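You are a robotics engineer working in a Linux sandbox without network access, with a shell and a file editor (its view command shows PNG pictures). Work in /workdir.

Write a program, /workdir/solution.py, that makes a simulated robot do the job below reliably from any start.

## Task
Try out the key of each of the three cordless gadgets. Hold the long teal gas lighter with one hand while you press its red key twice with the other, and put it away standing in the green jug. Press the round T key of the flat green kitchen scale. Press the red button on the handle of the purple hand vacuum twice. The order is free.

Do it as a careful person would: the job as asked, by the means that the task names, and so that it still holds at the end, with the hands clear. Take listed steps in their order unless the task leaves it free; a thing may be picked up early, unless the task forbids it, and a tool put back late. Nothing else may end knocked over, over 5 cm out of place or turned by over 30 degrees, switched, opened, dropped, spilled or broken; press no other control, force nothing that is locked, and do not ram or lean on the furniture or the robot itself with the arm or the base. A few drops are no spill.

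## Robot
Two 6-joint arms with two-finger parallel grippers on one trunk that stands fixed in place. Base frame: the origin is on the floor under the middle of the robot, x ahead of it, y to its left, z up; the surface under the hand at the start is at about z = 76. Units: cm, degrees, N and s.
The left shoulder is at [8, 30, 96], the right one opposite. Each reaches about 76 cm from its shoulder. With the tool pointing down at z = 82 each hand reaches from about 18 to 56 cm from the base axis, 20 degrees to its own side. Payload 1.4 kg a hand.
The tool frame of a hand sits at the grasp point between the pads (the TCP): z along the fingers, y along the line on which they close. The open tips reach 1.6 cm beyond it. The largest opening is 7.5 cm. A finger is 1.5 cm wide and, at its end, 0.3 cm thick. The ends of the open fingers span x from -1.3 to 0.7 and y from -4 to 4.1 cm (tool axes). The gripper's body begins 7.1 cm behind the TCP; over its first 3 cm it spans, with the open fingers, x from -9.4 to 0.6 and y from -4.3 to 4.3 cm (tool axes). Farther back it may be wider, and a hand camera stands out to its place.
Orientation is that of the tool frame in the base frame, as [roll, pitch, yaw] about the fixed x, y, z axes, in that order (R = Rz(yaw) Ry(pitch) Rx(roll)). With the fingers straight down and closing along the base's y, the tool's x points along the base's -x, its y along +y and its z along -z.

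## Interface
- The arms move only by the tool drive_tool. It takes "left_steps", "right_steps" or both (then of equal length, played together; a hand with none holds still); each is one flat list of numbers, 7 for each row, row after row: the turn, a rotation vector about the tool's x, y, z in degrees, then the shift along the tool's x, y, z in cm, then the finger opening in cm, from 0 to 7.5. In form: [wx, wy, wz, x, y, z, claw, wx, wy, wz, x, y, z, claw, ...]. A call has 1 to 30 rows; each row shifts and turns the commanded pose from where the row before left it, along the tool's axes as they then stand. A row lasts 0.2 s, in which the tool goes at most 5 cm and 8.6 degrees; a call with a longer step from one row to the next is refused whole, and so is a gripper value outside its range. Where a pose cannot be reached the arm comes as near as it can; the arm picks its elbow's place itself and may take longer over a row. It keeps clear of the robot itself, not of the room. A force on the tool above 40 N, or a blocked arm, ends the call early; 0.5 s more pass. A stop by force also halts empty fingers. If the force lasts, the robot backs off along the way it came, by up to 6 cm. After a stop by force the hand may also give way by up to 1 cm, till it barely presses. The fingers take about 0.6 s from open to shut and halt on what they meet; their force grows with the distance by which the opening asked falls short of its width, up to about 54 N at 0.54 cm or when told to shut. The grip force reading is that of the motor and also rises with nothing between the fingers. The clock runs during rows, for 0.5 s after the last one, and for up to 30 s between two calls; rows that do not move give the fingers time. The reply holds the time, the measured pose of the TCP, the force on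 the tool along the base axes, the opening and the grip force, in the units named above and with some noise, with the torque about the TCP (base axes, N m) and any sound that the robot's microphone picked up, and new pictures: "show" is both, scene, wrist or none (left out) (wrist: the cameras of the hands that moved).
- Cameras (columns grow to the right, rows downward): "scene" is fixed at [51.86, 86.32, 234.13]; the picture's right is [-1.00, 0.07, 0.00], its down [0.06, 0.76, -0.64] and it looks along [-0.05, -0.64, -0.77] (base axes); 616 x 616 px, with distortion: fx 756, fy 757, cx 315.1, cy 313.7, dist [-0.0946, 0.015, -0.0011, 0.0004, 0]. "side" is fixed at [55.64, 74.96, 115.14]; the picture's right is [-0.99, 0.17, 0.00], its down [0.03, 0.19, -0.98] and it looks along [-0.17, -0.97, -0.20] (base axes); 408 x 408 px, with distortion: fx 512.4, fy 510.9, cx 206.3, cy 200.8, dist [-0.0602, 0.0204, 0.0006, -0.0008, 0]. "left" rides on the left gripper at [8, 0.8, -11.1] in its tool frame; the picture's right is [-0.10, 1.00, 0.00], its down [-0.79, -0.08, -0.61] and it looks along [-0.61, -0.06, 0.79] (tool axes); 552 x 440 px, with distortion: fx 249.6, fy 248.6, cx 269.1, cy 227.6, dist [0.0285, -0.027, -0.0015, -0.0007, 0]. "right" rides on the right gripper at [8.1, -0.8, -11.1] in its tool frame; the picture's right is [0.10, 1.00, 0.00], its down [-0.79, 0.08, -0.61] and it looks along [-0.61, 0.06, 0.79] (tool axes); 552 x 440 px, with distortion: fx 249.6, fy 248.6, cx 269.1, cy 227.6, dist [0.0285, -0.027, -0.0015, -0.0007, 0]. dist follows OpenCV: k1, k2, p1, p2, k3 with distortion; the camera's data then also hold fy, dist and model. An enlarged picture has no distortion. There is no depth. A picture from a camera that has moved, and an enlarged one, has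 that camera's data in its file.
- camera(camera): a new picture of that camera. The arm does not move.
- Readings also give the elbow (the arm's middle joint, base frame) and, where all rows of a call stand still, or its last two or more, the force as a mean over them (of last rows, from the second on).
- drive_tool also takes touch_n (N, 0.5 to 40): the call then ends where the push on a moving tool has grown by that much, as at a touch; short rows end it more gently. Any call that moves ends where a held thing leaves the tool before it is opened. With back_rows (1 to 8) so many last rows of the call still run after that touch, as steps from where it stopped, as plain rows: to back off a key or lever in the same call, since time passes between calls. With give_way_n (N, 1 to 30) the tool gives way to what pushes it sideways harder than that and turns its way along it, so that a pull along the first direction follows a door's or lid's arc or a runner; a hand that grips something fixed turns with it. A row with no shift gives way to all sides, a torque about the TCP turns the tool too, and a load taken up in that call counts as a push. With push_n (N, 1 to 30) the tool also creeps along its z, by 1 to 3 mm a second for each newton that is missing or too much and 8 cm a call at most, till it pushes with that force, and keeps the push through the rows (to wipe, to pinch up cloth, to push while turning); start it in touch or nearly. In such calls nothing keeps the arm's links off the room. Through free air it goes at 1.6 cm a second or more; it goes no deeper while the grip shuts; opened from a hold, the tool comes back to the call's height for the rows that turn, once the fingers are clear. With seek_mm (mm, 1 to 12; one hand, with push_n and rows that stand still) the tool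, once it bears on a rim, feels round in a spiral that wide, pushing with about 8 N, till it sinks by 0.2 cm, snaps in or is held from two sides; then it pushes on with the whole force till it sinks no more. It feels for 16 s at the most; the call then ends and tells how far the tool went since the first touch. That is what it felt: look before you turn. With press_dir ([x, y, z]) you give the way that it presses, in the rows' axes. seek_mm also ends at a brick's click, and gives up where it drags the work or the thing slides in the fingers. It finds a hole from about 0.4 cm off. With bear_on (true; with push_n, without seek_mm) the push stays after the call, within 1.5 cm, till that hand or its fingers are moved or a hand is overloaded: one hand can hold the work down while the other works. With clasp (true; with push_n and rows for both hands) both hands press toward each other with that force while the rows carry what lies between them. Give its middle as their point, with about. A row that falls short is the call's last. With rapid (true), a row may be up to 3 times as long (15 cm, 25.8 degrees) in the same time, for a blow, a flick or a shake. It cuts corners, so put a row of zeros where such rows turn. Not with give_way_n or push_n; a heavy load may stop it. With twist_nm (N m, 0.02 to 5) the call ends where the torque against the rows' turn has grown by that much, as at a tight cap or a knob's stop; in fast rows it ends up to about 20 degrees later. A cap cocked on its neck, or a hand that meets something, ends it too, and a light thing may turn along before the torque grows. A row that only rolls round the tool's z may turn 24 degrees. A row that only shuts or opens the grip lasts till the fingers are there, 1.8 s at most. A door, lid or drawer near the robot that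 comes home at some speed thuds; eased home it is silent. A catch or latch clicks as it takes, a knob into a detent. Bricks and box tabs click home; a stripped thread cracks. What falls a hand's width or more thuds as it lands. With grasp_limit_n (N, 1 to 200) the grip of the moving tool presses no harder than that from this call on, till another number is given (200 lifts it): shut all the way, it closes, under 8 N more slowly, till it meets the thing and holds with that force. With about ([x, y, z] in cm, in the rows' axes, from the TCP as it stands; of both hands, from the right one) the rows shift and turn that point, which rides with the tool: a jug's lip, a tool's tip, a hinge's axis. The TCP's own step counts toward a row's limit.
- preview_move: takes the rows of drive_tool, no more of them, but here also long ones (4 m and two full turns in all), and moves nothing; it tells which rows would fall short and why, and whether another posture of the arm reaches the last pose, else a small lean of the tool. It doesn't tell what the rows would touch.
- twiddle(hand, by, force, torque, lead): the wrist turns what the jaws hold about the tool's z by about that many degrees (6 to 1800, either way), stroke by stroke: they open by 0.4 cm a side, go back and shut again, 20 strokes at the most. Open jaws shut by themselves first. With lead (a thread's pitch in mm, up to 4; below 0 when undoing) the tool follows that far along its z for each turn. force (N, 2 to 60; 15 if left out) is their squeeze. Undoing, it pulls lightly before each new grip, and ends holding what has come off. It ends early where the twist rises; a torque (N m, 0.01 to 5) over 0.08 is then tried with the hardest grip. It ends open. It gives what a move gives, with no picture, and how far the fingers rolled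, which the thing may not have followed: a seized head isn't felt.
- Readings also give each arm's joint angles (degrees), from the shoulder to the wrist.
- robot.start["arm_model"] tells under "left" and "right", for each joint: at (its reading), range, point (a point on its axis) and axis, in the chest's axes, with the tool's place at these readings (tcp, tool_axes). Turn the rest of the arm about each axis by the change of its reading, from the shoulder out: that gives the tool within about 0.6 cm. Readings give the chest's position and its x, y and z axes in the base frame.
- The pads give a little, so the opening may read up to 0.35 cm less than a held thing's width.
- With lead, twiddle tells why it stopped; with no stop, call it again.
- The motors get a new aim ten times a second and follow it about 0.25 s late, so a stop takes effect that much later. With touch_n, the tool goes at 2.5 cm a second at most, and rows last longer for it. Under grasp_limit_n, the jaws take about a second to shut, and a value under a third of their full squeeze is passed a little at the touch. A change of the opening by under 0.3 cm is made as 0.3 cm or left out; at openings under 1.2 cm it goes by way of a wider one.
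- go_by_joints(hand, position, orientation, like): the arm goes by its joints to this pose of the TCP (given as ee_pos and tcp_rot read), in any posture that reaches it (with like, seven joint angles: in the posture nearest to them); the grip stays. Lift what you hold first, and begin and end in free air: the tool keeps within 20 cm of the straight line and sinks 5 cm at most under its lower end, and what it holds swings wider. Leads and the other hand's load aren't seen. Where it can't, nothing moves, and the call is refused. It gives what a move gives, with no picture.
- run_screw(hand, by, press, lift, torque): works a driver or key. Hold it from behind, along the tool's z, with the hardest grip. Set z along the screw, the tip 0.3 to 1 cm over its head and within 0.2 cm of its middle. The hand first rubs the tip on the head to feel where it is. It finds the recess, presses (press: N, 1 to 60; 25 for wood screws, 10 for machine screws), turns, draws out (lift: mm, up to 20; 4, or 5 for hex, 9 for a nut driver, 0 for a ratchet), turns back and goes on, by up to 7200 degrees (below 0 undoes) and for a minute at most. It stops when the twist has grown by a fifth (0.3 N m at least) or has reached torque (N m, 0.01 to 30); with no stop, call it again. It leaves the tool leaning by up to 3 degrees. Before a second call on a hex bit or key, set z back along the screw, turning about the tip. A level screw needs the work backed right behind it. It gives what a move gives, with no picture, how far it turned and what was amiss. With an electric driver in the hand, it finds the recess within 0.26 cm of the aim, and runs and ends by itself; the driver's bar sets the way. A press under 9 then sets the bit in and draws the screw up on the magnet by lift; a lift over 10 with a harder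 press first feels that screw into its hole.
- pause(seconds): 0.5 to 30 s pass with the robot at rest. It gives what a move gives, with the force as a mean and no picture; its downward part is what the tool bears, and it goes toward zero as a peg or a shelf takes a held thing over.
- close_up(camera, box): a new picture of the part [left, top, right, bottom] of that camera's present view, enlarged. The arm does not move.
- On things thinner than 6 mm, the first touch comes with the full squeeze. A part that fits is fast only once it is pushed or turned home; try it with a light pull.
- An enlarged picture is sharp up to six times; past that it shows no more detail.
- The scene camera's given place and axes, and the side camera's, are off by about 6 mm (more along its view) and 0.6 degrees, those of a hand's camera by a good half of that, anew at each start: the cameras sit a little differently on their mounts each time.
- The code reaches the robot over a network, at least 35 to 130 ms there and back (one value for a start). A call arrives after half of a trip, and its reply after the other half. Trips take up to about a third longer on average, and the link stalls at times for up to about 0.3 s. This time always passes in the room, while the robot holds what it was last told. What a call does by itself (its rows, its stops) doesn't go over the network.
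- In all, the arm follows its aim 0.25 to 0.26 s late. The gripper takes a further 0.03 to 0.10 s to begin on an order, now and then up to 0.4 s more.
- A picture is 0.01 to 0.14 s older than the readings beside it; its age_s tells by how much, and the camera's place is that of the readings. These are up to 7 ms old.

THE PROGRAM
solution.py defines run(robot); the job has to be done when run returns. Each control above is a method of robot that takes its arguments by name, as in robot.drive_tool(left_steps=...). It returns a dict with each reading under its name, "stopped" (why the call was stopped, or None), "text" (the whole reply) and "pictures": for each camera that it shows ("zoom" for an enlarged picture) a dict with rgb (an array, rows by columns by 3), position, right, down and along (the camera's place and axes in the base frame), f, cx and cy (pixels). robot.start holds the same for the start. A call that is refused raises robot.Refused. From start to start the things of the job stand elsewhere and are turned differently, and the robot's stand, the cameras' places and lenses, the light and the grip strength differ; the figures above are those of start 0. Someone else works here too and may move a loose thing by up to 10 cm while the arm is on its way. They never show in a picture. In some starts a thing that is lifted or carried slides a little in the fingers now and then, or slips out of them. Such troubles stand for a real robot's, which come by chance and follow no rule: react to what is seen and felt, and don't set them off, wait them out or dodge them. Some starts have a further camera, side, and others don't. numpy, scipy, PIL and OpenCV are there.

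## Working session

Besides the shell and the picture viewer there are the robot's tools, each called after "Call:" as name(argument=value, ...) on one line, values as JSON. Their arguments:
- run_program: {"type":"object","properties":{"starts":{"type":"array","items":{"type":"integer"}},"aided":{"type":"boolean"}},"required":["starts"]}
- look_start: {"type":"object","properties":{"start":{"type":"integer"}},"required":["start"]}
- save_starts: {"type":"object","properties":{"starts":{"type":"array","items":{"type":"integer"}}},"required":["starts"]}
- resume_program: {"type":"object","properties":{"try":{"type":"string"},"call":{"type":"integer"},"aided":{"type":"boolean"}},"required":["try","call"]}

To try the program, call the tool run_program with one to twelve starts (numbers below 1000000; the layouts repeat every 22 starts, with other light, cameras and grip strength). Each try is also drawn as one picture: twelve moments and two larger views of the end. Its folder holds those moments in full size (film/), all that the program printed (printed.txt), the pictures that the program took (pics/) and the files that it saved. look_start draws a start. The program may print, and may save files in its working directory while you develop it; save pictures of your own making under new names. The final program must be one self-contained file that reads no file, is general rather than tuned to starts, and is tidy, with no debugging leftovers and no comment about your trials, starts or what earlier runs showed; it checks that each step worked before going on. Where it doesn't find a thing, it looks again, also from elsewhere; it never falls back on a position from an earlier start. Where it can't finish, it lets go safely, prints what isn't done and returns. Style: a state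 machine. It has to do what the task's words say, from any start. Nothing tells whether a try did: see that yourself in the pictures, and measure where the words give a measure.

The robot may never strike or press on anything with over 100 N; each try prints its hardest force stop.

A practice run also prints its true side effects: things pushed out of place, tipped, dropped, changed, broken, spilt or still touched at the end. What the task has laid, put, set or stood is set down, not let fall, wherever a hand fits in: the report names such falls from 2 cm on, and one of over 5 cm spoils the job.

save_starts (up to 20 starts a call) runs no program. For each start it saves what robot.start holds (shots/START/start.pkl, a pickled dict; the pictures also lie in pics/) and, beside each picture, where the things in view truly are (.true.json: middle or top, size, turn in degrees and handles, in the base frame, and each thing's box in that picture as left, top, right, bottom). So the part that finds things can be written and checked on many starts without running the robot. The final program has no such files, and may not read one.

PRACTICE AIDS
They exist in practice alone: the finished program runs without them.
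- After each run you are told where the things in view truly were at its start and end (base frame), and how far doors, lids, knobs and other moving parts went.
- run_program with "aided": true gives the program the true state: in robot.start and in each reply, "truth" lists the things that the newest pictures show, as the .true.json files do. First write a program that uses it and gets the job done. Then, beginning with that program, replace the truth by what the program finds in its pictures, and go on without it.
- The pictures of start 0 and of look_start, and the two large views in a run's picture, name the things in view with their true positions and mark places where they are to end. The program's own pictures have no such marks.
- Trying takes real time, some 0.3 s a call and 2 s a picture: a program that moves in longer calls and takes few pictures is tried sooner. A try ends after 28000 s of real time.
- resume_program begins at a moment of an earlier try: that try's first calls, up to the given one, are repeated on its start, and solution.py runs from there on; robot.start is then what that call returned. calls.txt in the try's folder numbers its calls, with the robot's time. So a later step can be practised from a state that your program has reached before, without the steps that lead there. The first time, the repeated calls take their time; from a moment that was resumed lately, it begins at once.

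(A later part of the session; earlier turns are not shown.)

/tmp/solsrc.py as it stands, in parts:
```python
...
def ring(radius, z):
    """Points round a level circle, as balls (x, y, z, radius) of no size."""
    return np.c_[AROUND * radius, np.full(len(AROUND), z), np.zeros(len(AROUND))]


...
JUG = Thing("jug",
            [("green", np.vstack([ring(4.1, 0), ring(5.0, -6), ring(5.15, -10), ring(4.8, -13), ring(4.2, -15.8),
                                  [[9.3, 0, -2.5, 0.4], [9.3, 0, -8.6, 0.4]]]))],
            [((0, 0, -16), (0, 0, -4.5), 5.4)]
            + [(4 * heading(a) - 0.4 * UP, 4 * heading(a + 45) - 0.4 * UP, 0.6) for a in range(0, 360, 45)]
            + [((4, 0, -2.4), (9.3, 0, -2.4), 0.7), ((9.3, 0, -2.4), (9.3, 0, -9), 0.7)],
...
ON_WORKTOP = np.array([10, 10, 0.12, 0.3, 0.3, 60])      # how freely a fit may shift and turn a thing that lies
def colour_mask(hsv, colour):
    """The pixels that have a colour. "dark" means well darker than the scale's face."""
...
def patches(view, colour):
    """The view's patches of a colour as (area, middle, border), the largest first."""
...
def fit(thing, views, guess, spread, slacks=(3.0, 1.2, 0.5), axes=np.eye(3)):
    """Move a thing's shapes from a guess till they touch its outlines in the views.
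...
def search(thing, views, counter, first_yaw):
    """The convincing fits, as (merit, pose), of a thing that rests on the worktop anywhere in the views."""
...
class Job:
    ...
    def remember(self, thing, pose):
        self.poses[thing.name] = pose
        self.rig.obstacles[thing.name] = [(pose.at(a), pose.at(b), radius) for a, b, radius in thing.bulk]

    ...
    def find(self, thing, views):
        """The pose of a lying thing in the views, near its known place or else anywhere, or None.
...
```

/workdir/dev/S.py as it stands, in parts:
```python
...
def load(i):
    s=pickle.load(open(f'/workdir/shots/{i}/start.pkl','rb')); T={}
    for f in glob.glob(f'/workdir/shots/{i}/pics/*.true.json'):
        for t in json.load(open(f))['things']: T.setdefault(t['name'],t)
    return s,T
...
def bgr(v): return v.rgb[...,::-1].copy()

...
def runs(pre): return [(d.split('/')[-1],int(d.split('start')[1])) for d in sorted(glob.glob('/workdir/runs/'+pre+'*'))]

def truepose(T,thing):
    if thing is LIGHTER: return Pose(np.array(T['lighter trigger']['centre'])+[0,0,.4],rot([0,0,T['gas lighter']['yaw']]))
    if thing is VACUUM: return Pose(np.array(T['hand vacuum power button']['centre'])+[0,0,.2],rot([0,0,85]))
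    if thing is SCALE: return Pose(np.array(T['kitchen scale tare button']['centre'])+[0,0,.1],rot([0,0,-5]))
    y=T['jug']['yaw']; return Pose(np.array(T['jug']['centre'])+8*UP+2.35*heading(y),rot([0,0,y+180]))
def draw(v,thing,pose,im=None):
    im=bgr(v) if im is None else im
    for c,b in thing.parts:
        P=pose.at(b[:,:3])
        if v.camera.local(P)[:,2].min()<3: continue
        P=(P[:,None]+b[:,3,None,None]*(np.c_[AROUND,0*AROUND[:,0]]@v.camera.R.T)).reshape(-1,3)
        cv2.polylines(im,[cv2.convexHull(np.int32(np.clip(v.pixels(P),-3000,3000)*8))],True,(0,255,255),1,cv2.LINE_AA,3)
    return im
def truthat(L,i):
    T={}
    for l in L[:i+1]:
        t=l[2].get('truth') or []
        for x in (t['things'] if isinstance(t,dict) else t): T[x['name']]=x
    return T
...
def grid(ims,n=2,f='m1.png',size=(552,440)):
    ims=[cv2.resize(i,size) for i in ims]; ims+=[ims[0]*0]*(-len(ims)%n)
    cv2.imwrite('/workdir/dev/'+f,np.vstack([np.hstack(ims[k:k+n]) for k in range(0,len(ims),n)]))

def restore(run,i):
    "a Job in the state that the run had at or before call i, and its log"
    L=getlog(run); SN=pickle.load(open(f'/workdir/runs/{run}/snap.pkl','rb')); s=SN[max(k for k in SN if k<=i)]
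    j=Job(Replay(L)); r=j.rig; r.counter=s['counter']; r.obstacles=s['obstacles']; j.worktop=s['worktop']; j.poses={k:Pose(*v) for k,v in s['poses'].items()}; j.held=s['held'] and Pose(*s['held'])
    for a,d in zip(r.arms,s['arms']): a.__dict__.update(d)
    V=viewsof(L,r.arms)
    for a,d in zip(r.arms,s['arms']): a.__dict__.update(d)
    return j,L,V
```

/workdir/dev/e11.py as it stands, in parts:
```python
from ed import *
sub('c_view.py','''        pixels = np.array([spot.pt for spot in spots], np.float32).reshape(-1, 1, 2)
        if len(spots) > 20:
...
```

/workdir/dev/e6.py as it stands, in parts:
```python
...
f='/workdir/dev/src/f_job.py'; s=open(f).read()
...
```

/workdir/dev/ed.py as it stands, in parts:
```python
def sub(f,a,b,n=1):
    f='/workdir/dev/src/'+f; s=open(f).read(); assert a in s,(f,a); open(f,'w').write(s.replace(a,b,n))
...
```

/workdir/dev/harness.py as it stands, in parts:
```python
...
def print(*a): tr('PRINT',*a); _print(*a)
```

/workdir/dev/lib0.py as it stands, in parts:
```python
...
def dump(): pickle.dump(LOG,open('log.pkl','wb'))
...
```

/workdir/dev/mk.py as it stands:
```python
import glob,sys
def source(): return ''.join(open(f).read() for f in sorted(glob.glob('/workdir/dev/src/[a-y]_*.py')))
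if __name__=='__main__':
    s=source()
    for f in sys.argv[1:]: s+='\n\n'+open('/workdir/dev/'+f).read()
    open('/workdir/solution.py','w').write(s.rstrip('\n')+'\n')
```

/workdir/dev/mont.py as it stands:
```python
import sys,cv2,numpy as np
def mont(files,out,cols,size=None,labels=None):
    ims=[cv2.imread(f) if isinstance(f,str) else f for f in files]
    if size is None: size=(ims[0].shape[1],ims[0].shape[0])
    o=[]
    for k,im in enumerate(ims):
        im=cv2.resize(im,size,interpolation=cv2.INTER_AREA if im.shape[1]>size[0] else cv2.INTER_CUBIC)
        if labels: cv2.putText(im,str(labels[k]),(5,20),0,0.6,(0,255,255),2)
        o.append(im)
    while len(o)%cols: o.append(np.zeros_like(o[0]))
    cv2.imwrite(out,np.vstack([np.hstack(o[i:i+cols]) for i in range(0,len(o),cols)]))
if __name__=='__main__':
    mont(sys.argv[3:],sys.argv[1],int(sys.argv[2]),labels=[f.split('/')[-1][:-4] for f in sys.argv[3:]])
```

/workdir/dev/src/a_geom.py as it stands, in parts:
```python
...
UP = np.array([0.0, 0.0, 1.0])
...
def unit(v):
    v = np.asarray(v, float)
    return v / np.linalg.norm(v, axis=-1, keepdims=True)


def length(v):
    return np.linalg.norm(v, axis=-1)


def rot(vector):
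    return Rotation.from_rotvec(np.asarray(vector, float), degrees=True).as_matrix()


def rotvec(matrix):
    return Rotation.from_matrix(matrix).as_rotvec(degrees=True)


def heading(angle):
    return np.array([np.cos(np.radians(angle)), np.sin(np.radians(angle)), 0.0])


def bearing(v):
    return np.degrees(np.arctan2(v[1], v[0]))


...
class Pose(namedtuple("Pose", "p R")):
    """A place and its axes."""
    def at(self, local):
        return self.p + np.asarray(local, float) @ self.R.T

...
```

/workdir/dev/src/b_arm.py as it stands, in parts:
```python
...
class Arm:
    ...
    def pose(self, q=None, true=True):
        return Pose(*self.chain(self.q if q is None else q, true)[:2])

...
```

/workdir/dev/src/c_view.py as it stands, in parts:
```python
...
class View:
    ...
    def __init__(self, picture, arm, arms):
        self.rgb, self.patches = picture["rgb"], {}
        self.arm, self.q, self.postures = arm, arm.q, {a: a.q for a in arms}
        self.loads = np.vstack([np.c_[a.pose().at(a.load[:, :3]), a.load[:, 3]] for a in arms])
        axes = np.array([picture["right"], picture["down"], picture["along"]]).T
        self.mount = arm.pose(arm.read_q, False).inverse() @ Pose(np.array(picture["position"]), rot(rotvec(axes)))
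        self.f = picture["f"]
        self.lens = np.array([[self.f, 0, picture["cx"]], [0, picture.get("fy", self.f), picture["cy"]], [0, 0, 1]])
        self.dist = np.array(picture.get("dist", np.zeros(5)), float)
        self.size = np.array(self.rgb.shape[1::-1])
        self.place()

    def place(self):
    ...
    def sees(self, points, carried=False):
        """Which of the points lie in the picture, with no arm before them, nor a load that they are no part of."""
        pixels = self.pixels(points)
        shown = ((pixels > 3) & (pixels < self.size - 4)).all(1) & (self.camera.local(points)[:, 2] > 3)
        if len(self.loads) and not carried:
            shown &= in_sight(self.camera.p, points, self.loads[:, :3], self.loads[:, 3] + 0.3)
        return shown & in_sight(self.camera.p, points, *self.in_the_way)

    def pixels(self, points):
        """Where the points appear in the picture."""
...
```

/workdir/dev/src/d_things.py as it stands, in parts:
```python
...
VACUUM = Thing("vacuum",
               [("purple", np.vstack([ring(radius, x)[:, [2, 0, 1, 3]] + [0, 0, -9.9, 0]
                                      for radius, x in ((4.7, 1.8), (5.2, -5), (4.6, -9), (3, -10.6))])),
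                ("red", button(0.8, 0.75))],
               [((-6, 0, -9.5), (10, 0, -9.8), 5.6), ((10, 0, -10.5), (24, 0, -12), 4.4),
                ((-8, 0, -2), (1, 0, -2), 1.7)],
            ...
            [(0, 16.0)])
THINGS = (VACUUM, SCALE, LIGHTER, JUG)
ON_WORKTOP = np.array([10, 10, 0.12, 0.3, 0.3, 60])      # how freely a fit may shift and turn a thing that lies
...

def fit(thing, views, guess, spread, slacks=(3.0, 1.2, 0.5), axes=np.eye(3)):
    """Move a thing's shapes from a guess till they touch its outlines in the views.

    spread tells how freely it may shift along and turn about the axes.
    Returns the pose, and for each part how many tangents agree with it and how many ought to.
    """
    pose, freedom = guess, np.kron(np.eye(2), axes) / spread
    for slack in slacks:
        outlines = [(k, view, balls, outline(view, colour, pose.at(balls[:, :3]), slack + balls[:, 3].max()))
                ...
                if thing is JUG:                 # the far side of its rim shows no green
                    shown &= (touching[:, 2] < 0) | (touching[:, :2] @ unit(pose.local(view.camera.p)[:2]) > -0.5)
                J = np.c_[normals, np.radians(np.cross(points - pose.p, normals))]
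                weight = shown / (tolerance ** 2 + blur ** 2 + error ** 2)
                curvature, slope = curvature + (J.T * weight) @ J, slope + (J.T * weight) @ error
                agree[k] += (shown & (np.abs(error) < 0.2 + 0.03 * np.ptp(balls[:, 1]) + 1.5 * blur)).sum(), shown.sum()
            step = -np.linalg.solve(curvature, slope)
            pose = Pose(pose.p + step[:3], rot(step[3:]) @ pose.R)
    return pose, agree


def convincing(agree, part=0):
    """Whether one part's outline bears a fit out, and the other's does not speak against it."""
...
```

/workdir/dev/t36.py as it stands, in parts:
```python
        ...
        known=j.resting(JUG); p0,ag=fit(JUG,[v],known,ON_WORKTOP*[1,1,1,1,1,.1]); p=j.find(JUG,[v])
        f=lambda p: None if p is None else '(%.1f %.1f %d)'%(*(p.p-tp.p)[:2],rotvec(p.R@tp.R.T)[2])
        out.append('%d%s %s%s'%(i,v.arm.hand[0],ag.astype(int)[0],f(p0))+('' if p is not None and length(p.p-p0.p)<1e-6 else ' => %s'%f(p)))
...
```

```bash
cd /workdir/dev; sed -n '/== stow/,$p' /workdir/runs/027_start110/trace.txt | cut -c1-170 | head -24; grep "at jug" /workdir/runs/027_start110/trace.txt | cut -c1-120; grep -h "heard\|thud" /workdir/runs/027_start113/trace.txt | cut -c1-200
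```

```text
[119] == stow t=194
[128]     fit jug 1 [[5, 8]]
[128]     fit jug 1 [[3, 3]]
[133]     fit jug 1 [[8, 16]]
[133]   at jug [ 62.94 -52.62  92.06] yaw -104 up [0. 0. 1.]
[133] PRINT stow: the jug is not where it was
[133] == recover t=230
[134] == stow t=232
[141]     fit jug 1 [[20, 20]]
[144]     fit lighter 1 [[12, 12], [24, 24]]
[144]     fit lighter 1 [[19, 20], [24, 24]]
[144]     fit lighter 1 [[12, 12], [24, 24]]
[144]   hold [ 2.72 -0.03 -0.04] [  0.66 -22.53   0.19] gap 2.33 lighter [ 58.47 -50.4  110.9 ] yaw -13 up [-0.91  0.39 -0.11]
[148]     fit jug 1 [[20, 20]]
[151]     fit lighter 1 [[12, 12], [24, 24]]
[151]     fit lighter 1 [[18, 19], [24, 24]]
[151]     fit lighter 1 [[12, 12], [24, 24]]
[151]   hold [ 2.74 -0.04 -0.04] [  0.32 -22.59   0.04] gap 2.33 lighter [ 58.26 -50.75 109.14] yaw -23 up [-0.92  0.38 -0.1 ]
[159]     fit jug 1 [[20, 20]]
[162]     fit lighter 1 [[12, 12], [24, 24]]
[162]     fit lighter 1 [[18, 18], [24, 24]]
[162]     fit lighter 1 [[12, 12], [24, 24]]
[162]   hold [ 2.64 -0.02 -0.  ] [  0.18 -22.01  -0.08] gap 2.33 lighter [ 60.   -51.41  96.42] yaw -23 up [-0.92  0.38 -0.11]
[171] == verify t=280
[31]   at jug [ 62.6  -52.39  92.16] yaw -55 up [0. 0. 1.]
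[70]   at jug [ 63.27 -57.54  92.18] yaw 99 up [-0. -0.  1.]
[133]   at jug [ 62.94 -52.62  92.06] yaw -104 up [0. 0. 1.]
[41]   ! None ['heard: click']
[52]   ! None ['heard: click']
[64]   ! None ['heard: click']
[131]   ! None ['heard: click']
[145]   ! None ['heard: click']
```

```bash
cd /workdir/dev; grep "off .*now" /workdir/runs/026_start12/trace.txt | cut -c1-120 | awk '{print $1,$NF}' | tr '\n' ' '; echo; for r in 021_start7 021_start8 021_start9 022_start14 022_start15 024_start5; do echo $r $(grep "off .*now" /workdir/runs/$r/trace.txt | sed 's/.*now//' | tr -d '[]' | awk -F, '{print $3}' | sort -g | tail -2); ls /workdir/runs/$r | tr '\n' ' '; done; echo; head -c 600 /workdir/runs/027_start113/printed.txt; cat > t39.py <<'EOF'
from S import *
run='027_start110'; ims=[]
y=72; tp=Pose(np.array([62.3,-54.8,84.0])+8*UP+2.35*heading(y),rot([0,0,y+180]))
for i in (70,128,133,141):
    j,L,V=restore(run,i); v=V[i]
    v.loads=np.vstack([np.c_[a.pose(v.postures[a]).at(a.load[:,:3]),a.load[:,3]] for a in j.rig.arms])
    print(i,'truth',fit(JUG,[v],tp,ON_WORKTOP*[1,1,1,1,1,.1])[1],[(float(m),(p.p-tp.p).round(1)[:2].tolist(),round(rotvec(p.R@tp.R.T)[2])) for m,p in sorted(search(JUG,[v],j.rig.counter,bearing(j.poses['jug'].R[:,0])),key=lambda f:-f[0])])
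    im=bgr(v)
    for a,c,b in patches(v,'green')[:6]: cv2.polylines(im,[b.reshape(-1,1,2)],True,(255,0,255),1)
    ims.append(draw(v,JUG,tp,im))
grid(ims,2)
EOF
export OMP_NUM_THREADS=1 OPENBLAS_NUM_THREADS=1; python3 t39.py
```

```text
[129] -0.0] [130] -0.0] [131] -0.0] [132] 0.39] [133] -0.0] [134] -0.0] [142] -0.0] [143] -0.0] [144] -0.0] [145] -0.0] [146] 0.36] [147] -0.0] [148] -0.0] 
021_start7 0.34 0.36
calls.txt film film.png log.pkl pics printed.txt snap.pkl solution.py trace.txt 021_start8 0.4 0.4
calls.txt film film.png log.pkl pics printed.txt snap.pkl solution.py trace.txt 021_start9 0.37 0.38
calls.txt film film.png log.pkl pics printed.txt snap.pkl solution.py trace.txt 022_start14 0.33 0.33
calls.txt film film.png log.pkl pics printed.txt snap.pkl solution.py trace.txt 022_start15 -0.0 -0.0
calls.txt film film.png log.pkl pics printed.txt snap.pkl solution.py trace.txt 024_start5 0.33 0.34
calls.txt film film.png log.pkl pics printed.txt snap.pkl solution.py trace.txt 
try_lighter: a move ended early: stopped in row 6 (right hand): the held thing left the tool; the commanded pose is now the measured one
70 truth [[7. 7.]] [(11.0, [0.2, -5.0], -153), (9.0, [0.6, -5.2], -138), (9.0, [-0.1, -0.3], 17), (7.5, [0.9, -5.3], -115)]
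128 truth [[7. 7.]] []
133 truth [[14. 14.]] [(14.0, [-0.1, -0.1], 4), (14.0, [-0.1, -0.1], 4), (14.0, [-0.1, -0.0], 4), (14.0, [-0.1, -0.1], 4), (6.0, [-1.5, -4.3], 173)]
141 truth [[20. 20.]] [(20.0, [-0.0, -0.5], 3), (20.0, [0.0, -0.5], 3), (20.0, [-0.0, -0.4], 3), (20.0, [-0.0, -0.5], 3), (14.5, [-0.0, -0.4], -168), (14.5, [-0.1, -0.4], -167), (14.5, [-0.1, -0.4], -123), (14.5, [0.0, -0.3], -166), (14.5, [-0.0, -0.4], -167), (14.5, [-0.1, -0.3], -122), (13.5, [-0.1, -0.4], 49), (12.5, [-0.2, -0.3], -118), (12.0, [-0.0, -0.4], 46), (11.5, [-0.1, -0.3], -115), (11.0, [-0.0, -0.3], 45), (11.0, [-0.0, -0.3], 41)]
```

View /workdir/dev/m1.png

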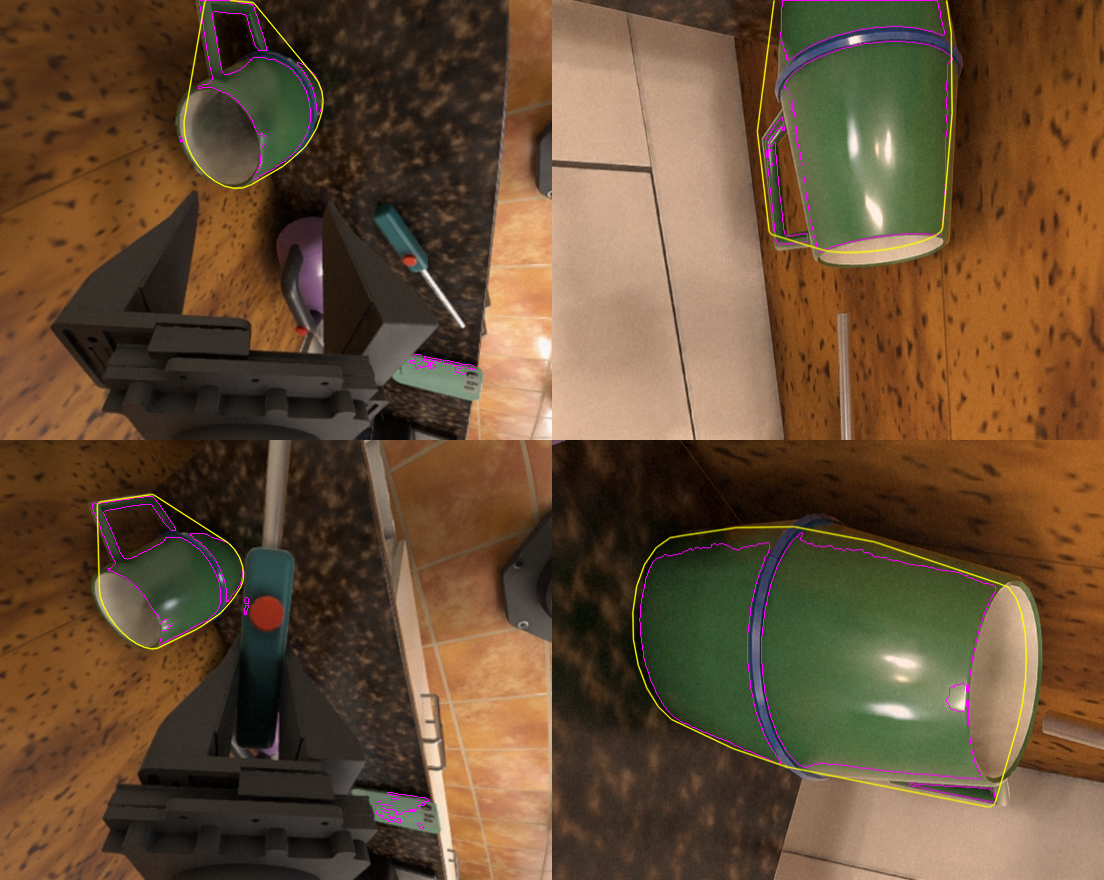

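```bash
cd /workdir/dev; cat > t40.py <<'EOF'
# key travel at the ends of calls, against clicks heard
import glob,pickle,numpy as np
no=[];yes=[]
for d in sorted(glob.glob('/workdir/runs/0*')):
    try: L=pickle.load(open(d+'/log.pkl','rb'))
    except Exception: continue
    down=False
    for i,(n,k,r,_) in enumerate(L):
        t=r.get('truth') or []; t=t['things'] if isinstance(t,dict) else t
        x=[a for a in t if a['name']=='lighter trigger']
        if not x: continue
        now=x[0]['now']; click='click' in (r.get('heard') or '')
        if click and now>0.02: yes.append((now,d[-11:],i)); down=True
        elif now<0.02: down=False
        elif not down: no.append((now,d[-11:],i))
print('no click yet',sorted(no)[-8:]); print('click',len(yes),sorted(yes)[:12])
EOF
python3 t40.py
cat > t41.py <<'EOF'
from S import *
import re
WALL=np.vstack([ring(r,z) for r,z in ((4.35,-1.6),(4.7,-4),(5.0,-6.5),(4.8,-13))])[:,:3]
def share(v,pose):
    P=pose.at(WALL); out=unit((WALL*[1,1,0])@pose.R.T); P=P[((out*unit(v.camera.p-P)).sum(1)>0.25)&v.sees(P)]
    if not len(P): return -1,0
    x,y=np.int32(v.pixels(P).T); hsv=cv2.cvtColor(cv2.GaussianBlur(v.rgb,(0,0),.6*np.sqrt(v.f/250)),cv2.COLOR_RGB2HSV)
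    return colour_mask(hsv[y,x][None],'green').mean(),len(P)
R=[]
for run,n in sum([runs(a) for a in sys.argv[2:]],[]):
    T=open('/workdir/runs/%s/trace.txt'%run).read().split('\n')
    idx=sorted({int(re.match(r'\[(\d+)\]',l).group(1)) for l in T if 'fit jug' in l})
    idx=[i for i in idx if i>31]; idx=idx[:1]+idx[-3:-2]
    for i in idx:
        j,L,V=restore(run,i)
        if i not in V: continue
        v=V[i]; v.loads=np.vstack([np.c_[a.pose(v.postures[a]).at(a.load[:,:3]),a.load[:,3]] for a in j.rig.arms])
        TT=truthat(L,i); tp=truepose(TT if 'jug' in TT else load(n%22)[1],JUG)
        for m,p in search(JUG,[v],j.rig.counter,0.0): R.append((run,i,v.arm.hand[0],m,length((p.p-tp.p)[:2]),abs(rotvec(p.R@tp.R.T)[2]),*share(v,p)))
pickle.dump(R,open(sys.argv[1],'wb'))
EOF
export OMP_NUM_THREADS=1 OPENBLAS_NUM_THREADS=1; (timeout 550 python3 t41.py /tmp/a.pkl 027 026 025 024 > /tmp/a.txt 2>&1 &) ; timeout 550 python3 t41.py /tmp/b.pkl 022 021 020 019 > /tmp/b.txt 2>&1; sleep 15; cat /tmp/a.txt /tmp/b.txt; python3 - <<'EOF'
import pickle,numpy as np
R=pickle.load(open('/tmp/a.pkl','rb'))+pickle.load(open('/tmp/b.pkl','rb'))
for h in 'rl':
    for name,f in (('right',lambda r:r[4]<1.3),('1.3-2.5',lambda r:1.3<=r[4]<2.5),('wrong',lambda r:r[4]>=2.5)):
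        s=[r[6] for r in R if r[2]==h and f(r)]; print(h,name,len(s),s and np.percentile(s,[0,2,10,50,90,98,100]).round(2))
print(sorted([(round(r[6],2),r[0],r[1],r[7]) for r in R if r[4]<1.3])[:10])
print(sorted([(round(r[6],2),r[0],r[1],r[7],r[3],round(r[4],1)) for r in R if r[4]>2.5])[-10:])
EOF
```

```text
r right 146 [0.74 0.8  0.93 1.   1.   1.   1.  ]
r 1.3-2.5 3 [0.7  0.7  0.7  0.7  0.77 0.78 0.78]
r wrong 56 [0.   0.19 0.22 0.5  0.66 0.73 0.88]
l right 425 [0.75 0.83 0.89 0.94 0.97 1.   1.  ]
l 1.3-2.5 21 [0.56 0.56 0.58 0.63 0.8  0.89 0.89]
l wrong 23 [0.5  0.5  0.53 0.59 0.72 0.75 0.78]
[(np.float64(0.74), '020_start2', 69, 23), (np.float64(0.74), '020_start2', 69, 23), (np.float64(0.75), '026_start44', 105, 36), (np.float64(0.75), '026_start44', 105, 36), (np.float64(0.75), '026_start44', 105, 36), (np.float64(0.75), '027_start112', 70, 24), (np.float64(0.78), '022_start17', 126, 36), (np.float64(0.78), '026_start44', 105, 36), (np.float64(0.8), '024_start17', 120, 35), (np.float64(0.8), '024_start17', 120, 35)]
[(np.float64(0.67), '025_start49', 104, 36, np.float64(8.0), np.float64(9.3)), (np.float64(0.68), '027_start116', 71, 28, np.float64(7.0), np.float64(3.1)), (np.float64(0.69), '024_start17', 120, 36, np.float64(7.0), np.float64(2.5)), (np.float64(0.69), '025_start49', 104, 36, np.float64(8.5), np.float64(8.5)), (np.float64(0.7), '024_start9', 127, 33, np.float64(13.0), np.float64(3.5)), (np.float64(0.72), '025_start49', 104, 36, np.float64(6.5), np.float64(8.5)), (np.float64(0.72), '025_start49', 104, 36, np.float64(9.0), np.float64(8.5)), (np.float64(0.73), '026_start7', 35, 26, np.float64(8.0), np.float64(2.6)), (np.float64(0.78), '024_start9', 127, 36, np.float64(11.5), np.float64(3.5)), (np.float64(0.88), '024_start3', 194, 8, np.float64(8.5), np.float64(2.9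))]Traceback (most recent call last):
  File "/workdir/dev/t40.py", line 8, in <module>
    for i,(n,k,r,_) in enumerate(L):
          ^^^^^^^^^
ValueError: not enough values to unpack (expected 4, got 2)
```

```bash
cd /workdir/dev; sed -i 's/for i,(n,k,r,_) in enumerate(L):/for i,l in enumerate(L):\n        r=next((a for a in l[::-1] if isinstance(a,dict) and ("text" in a or "truth" in a)),{})/' t40.py; python3 t40.py; git -C /workdir status 2>/dev/null | head -1; grep -n "hsv" src/*.py
```

```text
no click yet [(0.14, '008_start17', 123), (0.14, '011_start17', 127), (0.15, '011_start17', 148), (0.16, '/016_start2', 247), (0.18, '/016_start2', 260), (0.19, '/016_start3', 106), (0.22, '011_start17', 128), (0.24, '/016_start3', 119)]
click 60 [(0.24, '011_start17', 149), (0.27, '/016_start2', 248), (0.29, '/020_start1', 106), (0.29, '/020_start5', 107), (0.29, '/020_start5', 120), (0.3, '/016_start2', 261), (0.3, '011_start17', 129), (0.3, '021_start13', 105), (0.3, '022_start19', 131), (0.31, '/020_start1', 119), (0.31, '021_start13', 118), (0.32, '/020_start2', 136)]
src/d_things.py:58:def colour_mask(hsv, colour):
src/d_things.py:60:    hue, saturation, value = np.moveaxis(hsv.astype(int), 2, 0)
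src/d_things.py:62:        mint = colour_mask(hsv, "mint")
src/d_things.py:71:        hsv = cv2.cvtColor(cv2.GaussianBlur(view.rgb, (0, 0), 0.6 * np.sqrt(view.f / 250)), cv2.COLOR_RGB2HSV)
src/d_things.py:72:        mask = colour_mask(hsv, colour).astype(np.uint8)
```

```bash
cd /workdir/dev; cat > e12.py <<'EOF'
from ed import *
sub('c_view.py','''        self.size = np.array(self.rgb.shape[1::-1])
''','''        self.size = np.array(self.rgb.shape[1::-1])
        self.hsv = cv2.cvtColor(cv2.GaussianBlur(self.rgb, (0, 0), 0.6 * np.sqrt(self.f / 250)), cv2.COLOR_RGB2HSV)
''')
sub('d_things.py','''        hsv = cv2.cvtColor(cv2.GaussianBlur(view.rgb, (0, 0), 0.6 * np.sqrt(view.f / 250)), cv2.COLOR_RGB2HSV)
        mask = colour_mask(hsv, colour).astype(np.uint8)
''','''        mask = colour_mask(view.hsv, colour).astype(np.uint8)
''')
sub('d_things.py','''THINGS = (VACUUM''','''JUG_WALL = np.vstack([ring(4.35, -1.6), ring(4.7, -4), ring(5.0, -6.5), ring(4.8, -13)])[:, :3]
THINGS = (VACUUM''')
sub('d_things.py','''def fit(thing, views''','''def green_share(jug, views):
    """How much of the wall that a jug so placed turns to the cameras is green in their pictures."""
    points, outward, green = jug.at(JUG_WALL), unit(JUG_WALL * [1, 1, 0]) @ jug.R.T, []
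    for view in views:
        facing = (outward * unit(view.camera.p - points)).sum(1) > 0.25
        columns, rows = np.int32(view.pixels(points[facing & view.sees(points)])).T
        green.extend(colour_mask(view.hsv[None, rows, columns], "green")[0])
    return np.mean(green) if green else 0.0


def fit(thing, views''')
sub('d_things.py','''    return pose, agree


def convincing''','''    if thing is JUG:                             # its outline alone would let the handle pass for the mouth
        agree[0, 0] *= min(1.0, green_share(pose, views) / 0.85)
    return pose, agree


def convincing''')
EOF
python3 e12.py; cat > t42.py <<'EOF'
# jug: survey result, then first close look starting from that result
from S import *
import re
for run,n in sum([runs(a) for a in sys.argv[1:]],[]):
    try:
        T=open('/workdir/runs/%s/trace.txt'%run).read().split('\n')
        idx=sorted({int(re.match(r'\[(\d+)\]',l).group(1)) for l in T if 'fit jug' in l}); idx=[i for i in idx if i>31]
        j,L,V=restore(run,idx[0])
    except Exception as e: print(run,'skip'); continue
    for v in V.values(): v.loads=np.zeros((0,4))
    TT=truthat(L,idx[0]); tp=truepose(TT if 'jug' in TT else load(n%22)[1],JUG); t0=truepose(load(n%22)[1],JUG)
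    f=lambda p,tp: None if p is None else '(%.1f %.1f %d)'%(*(p.p-tp.p)[:2],rotvec(p.R@tp.R.T)[2])
    old=Pose(*pickle.load(open(f'/workdir/runs/{run}/snap.pkl','rb'))[31]['poses']['jug']) if 31 in pickle.load(open(f'/workdir/runs/{run}/snap.pkl','rb')) else None
    j.poses.pop('jug',None); p=j.find(JUG,list(V.values())[:12])
    if p is not None: j.remember(JUG,p)
    print(run,'old',f(old,t0),'survey',f(p,t0),'close',f(j.find(JUG,[V[idx[0]]]),tp),flush=True)
EOF
export OMP_NUM_THREADS=1 OPENBLAS_NUM_THREADS=1; (timeout 560 python3 t42.py 027 026 025 024 023 > /tmp/a.txt 2>&1 &) ; timeout 560 python3 t42.py 022 021 020 019 > /tmp/b.txt 2>&1; sleep 10; cat /tmp/a.txt /tmp/b.txt
```

```text
027_start110 old (-0.4 0.2 53) survey (-0.5 0.0 -111) close None
027_start111 old (-0.5 0.1 1) survey (-0.5 0.0 1) close (-0.3 -0.4 3)
027_start112 old (-0.4 0.2 4) survey (-0.5 0.3 4) close (0.3 -0.0 0)
027_start113 old (-0.1 0.3 0) survey (-0.3 0.5 0) close (0.7 -0.2 0)
027_start114 old (-0.3 0.2 0) survey (-0.3 0.3 1) close (-0.1 -0.1 0)
027_start115 old (-0.7 -0.3 2) survey (-0.6 -0.3 2) close (-0.7 -0.5 3)
027_start116 old (-0.8 0.2 -2) survey (-0.5 0.2 -1) close (-0.4 -0.3 0)
027_start117 old (-0.4 0.5 102) survey (-0.4 0.5 106) close (-0.2 -0.1 49)
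026_start12 old (-0.3 0.2 3) survey (-0.3 0.2 3) close (-0.0 -0.1 1)
026_start16 old (-0.0 0.2 -20) survey (0.0 0.2 -21) close (0.0 -0.1 -19)
026_start44 old (-0.5 0.0 8) survey (-0.5 0.1 8) close (0.1 -0.2 13)
026_start7 old (-0.5 0.5 -5) survey (-0.5 0.5 -6) close (-0.2 -0.0 -9)
Traceback (most recent call last):
  File "/workdir/dev/t42.py", line 13, in <module>
    old=Pose(*pickle.load(open(f'/workdir/runs/{run}/snap.pkl','rb'))[31]['poses']['jug']) if 31 in pickle.load(open(f'/workdir/runs/{run}/snap.pkl','rb')) else None
              ~~~~~~~~~~~~~~~~~~~~~~~~~~~~~~~~~~~~~~~~~~~~~~~~~~~~~~~~~~~~~~~~~~~~^^^^^^^
KeyError: 'jug'
022_start14 old (-0.5 0.1 7) survey (-0.5 0.2 47) close (-0.4 0.0 3)
022_start15 old (-0.4 0.2 -1) survey (-0.4 0.3 0) close (-0.5 0.0 -3)
022_start16 old (0.0 0.1 160) survey (-0.0 0.0 147) close (-0.1 -0.3 7)
022_start17 old (-0.5 0.1 4) survey (-0.5 0.2 4) close (-0.2 0.2 6)
022_start18 old (-0.2 0.2 -1) survey (-0.2 0.2 -1) close (-0.1 -0.1 -3)
022_start19 old (-0.3 0.2 4) survey (-0.3 0.1 3) close (-0.3 -0.0 1)
022_start21 old (-0.2 0.5 1) survey (-0.3 0.7 1) close (0.0 -0.0 0)
021_start10 old (-0.5 0.4 2) survey (-0.5 0.5 1) close (-0.2 -0.2 -1)
021_start11 old (-0.7 0.3 5) survey (-0.6 0.2 5) close (-0.4 -0.0 3)
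021_start12 old (-0.2 0.1 2) survey (-0.2 0.1 3) close (-0.2 -0.1 2)
021_start13 old (-0.3 0.1 -1) survey (-0.5 0.3 -2) close (-0.1 -0.2 -1)
021_start7 old (-0.5 0.4 -6) survey (-0.5 0.5 -7) close (-0.2 -0.1 -6)
021_start8 old (-0.4 0.2 0) survey (-0.4 0.1 -1) close (-0.0 -0.1 0)
021_start9 old (-0.8 0.8 -3) survey (-0.6 0.7 -2) close (0.1 -0.1 -1)
020_start1 old (-0.4 0.2 2) survey (-0.5 0.2 2) close (-0.2 -0.3 3)
020_start2 old (-0.4 0.2 4) survey (-0.5 0.3 5) close (0.1 0.1 0)
020_start20 old (-0.7 0.3 -144) survey (-0.8 0.3 -137) close (-0.5 0.1 4)
020_start4 old (-0.4 0.1 2) survey (-0.5 0.2 1) close (-0.1 -0.2 0)
020_start5 old (-0.6 -0.3 8) survey (-0.6 -0.3 4) close (-0.6 -0.5 3)
020_start6 old (-0.8 0.4 4) survey (-0.6 0.3 0) close (-0.3 -0.2 0)
019_start0 old (-0.6 0.1 5) survey (-0.5 -0.1 13) close (0.1 0.1 15)
019_start3 old (0.0 0.2 1) survey (-0.1 0.2 0) close (0.7 -0.1 0)
```

```bash
cd /workdir/dev; python3 - <<'EOF'
import pickle,numpy as np
L=pickle.load(open('/workdir/runs/027_start113/log.pkl','rb')); n,k,r,_=L[131]
k={a:list(map(float,b[:17*7])) for a,b in k.items()}; print(n,{a:len(b)//7 for a,b in L[131][1].items()})
open('/workdir/solution.py','w').write('''def run(robot):
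    r=robot.drive_tool(show="both",**%r)
    t=r["truth"]; t=t["things"] if isinstance(t,dict) else t
    print(r.get("heard"),r["left_contact_force"],[x["now"] for x in t if x["name"]=="lighter trigger"])
'''%k)
EOF
sed -n '130,132p' /workdir/runs/027_start113/calls.txt | cut -c1-120
```

```text
drive_tool {'left_steps': 20, 'right_steps': 20}
130 219.8 s drive_tool
131 224.3 s drive_tool
132 227.7 s drive_tool
```

Call:
resume_program(try="027_start113", call=130, aided=true)

```text
start 113: the program ran to its end; ended at 224 s after 1 calls; force stops 0; side effects: lighter is still touched; picture: runs/028_start113/film.png
truly, at the start (base frame, cm): gas lighter middle [53.3, -30.5, 77.5], turned -71.0 degrees; lighter trigger middle [52.0, -26.7, 79.4], slid to -0.0 (shut 0.0, open 0.4); jug middle [49.7, -52.3, 84.0], turned 4.0 degrees; kitchen scale tare button middle [47.5, -1.1, 77.4], slid to -0.0 (shut 0.0, open 0.2); hand vacuum power button middle [66.3, -28.6, 91.2], slid to -0.0 (shut 0.0, open 0.2); capsule lid middle [59.0, 38.3, 100.1], turned to -0.0 degrees (shut 0.0, open 100.0); right larder door middle [4.5, -78.7, 99.4], turned to 0.0 degrees (shut 0.0, open 88.0); coffee machine middle [65.7, 37.7, 87.6], turned -95.0 degrees; coffee key middle [68.1, 33.9, 96.5], slid to -0.0 (shut 0.0, open 0.4); kitchen scale middle [54.0, 2.3, 76.6], turned -95.0 degrees; water tank middle [75.7, 36.7, 86.7], turned -95.0 degrees; coffee machine cord middle [76.4, 27.6, 77.4]; toaster cancel button middle [63.1, 61.1, 79.8], slid to -0.0 (shut 0.0, open 0.2); coffee machine plug middle [81.0, 22.7, 86.0], turned -98.0 degrees; toaster browning dial middle [69.0, 60.1, 79.8], turned to 100.0 degrees (shut 0.0, open 250.0); fifth sideboard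 door middle [50.0, 19.7, 46.5], turned to 0.0 degrees (shut 0.0, open 95.0)
truly, at the end (base frame, cm): gas lighter middle [49.1, -9.2, 81.2], turned 110.0 degrees; lighter trigger middle [51.0, -12.8, 83.0], slid to -0.0 (shut 0.0, open 0.4); jug middle [49.7, -52.3, 84.0], turned 4.0 degrees; kitchen scale tare button middle [47.5, -1.1, 77.4], slid to -0.0 (shut 0.0, open 0.2); hand vacuum power button middle [66.3, -28.6, 91.2], slid to -0.0 (shut 0.0, open 0.2); kitchen scale middle [54.0, 2.3, 76.6], turned -95.0 degrees; hand vacuum middle [67.0, -20.6, 83.6], turned -95.0 degrees; sixth sideboard door middle [46.5, -17.4, 46.5], turned to 0.0 degrees (shut 0.0, open 95.0)
truly, parts that move: lighter trigger slides from 0 (shut) to 4 (open) mm: -0 at the start, -0 to -0 on the way, -0 at the end; kitchen scale tare button slides from 0 (shut) to 2 (open) mm: -0 at the start, -0 to 2 on the way, -0 at the end; hand vacuum power button slides from 0 (shut) to 2 (open) mm: -0 at the start, -0 to 2 on the way, -0 at the end; capsule lid turns from 0 (shut) to 100 (open) degrees: -0 at the start, -0 to -0 on the way, -0 at the end; right larder door turns from 0 (shut) to 88 (open) degrees: 0 at the start, 0 to 0 on the way, 0 at the end; coffee key slides from 0 (shut) to 4 (open) mm: -0 at the start, -0 to -0 on the way, -0 at the end; toaster cancel button slides from 0 (shut) to 2 (open) mm: -0 at the start, -0 to -0 on the way, -0 at the end; toaster browning dial turns from 0 (shut) to 250 (open) degrees: 100 at the start, 100 to 100 on the way, 100 at the end
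click [3.2, -1.6, 1.2] [-0.0]
```

```bash
cd /workdir/runs/028_start113; ls . pics film | head -40; cat calls.txt | tail -3; cd /workdir/dev; python3 - <<'EOF'
import cv2,glob,numpy as np
from S import grid
F=sorted(glob.glob('/workdir/runs/028_start113/pics/*.png')); print(F)
ims=[]
for f in F:
    im=cv2.imread(f)
    if f.endswith(('left.png','right.png')): ims.append(im[40:300,110:436])
grid(ims[-4:],2)
EOF
```

```text
.:
calls.txt
film
film.png
pics
printed.txt
solution.py

film:
00_0s.png
01_16s.png
02_28s.png
03_53s.png
04_72s.png
05_87s.png
06_106s.png
07_123s.png
08_145s.png
09_175s.png
10_200s.png
11_224s.png

pics:
159_left.json
159_left.png
159_right.json
159_right.png
159_scene.json
159_scene.png
129 218.4 s drive_tool
130 219.8 s drive_tool
131 224.2 s drive_tool
['/workdir/runs/028_start113/pics/159_left.png', '/workdir/runs/028_start113/pics/159_right.png', '/workdir/runs/028_start113/pics/159_scene.png']
```

View /workdir/dev/m1.png

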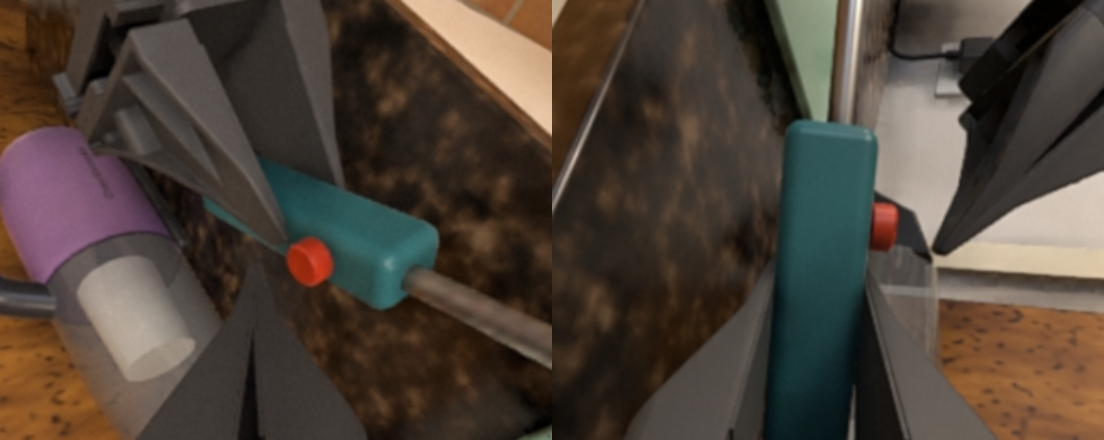

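```bash
cd /workdir/dev; python3 mk.py harness.py; awk 'length>120{print FILENAME": "FNR": "length}' src/*.py
```

```text
(no output)
```

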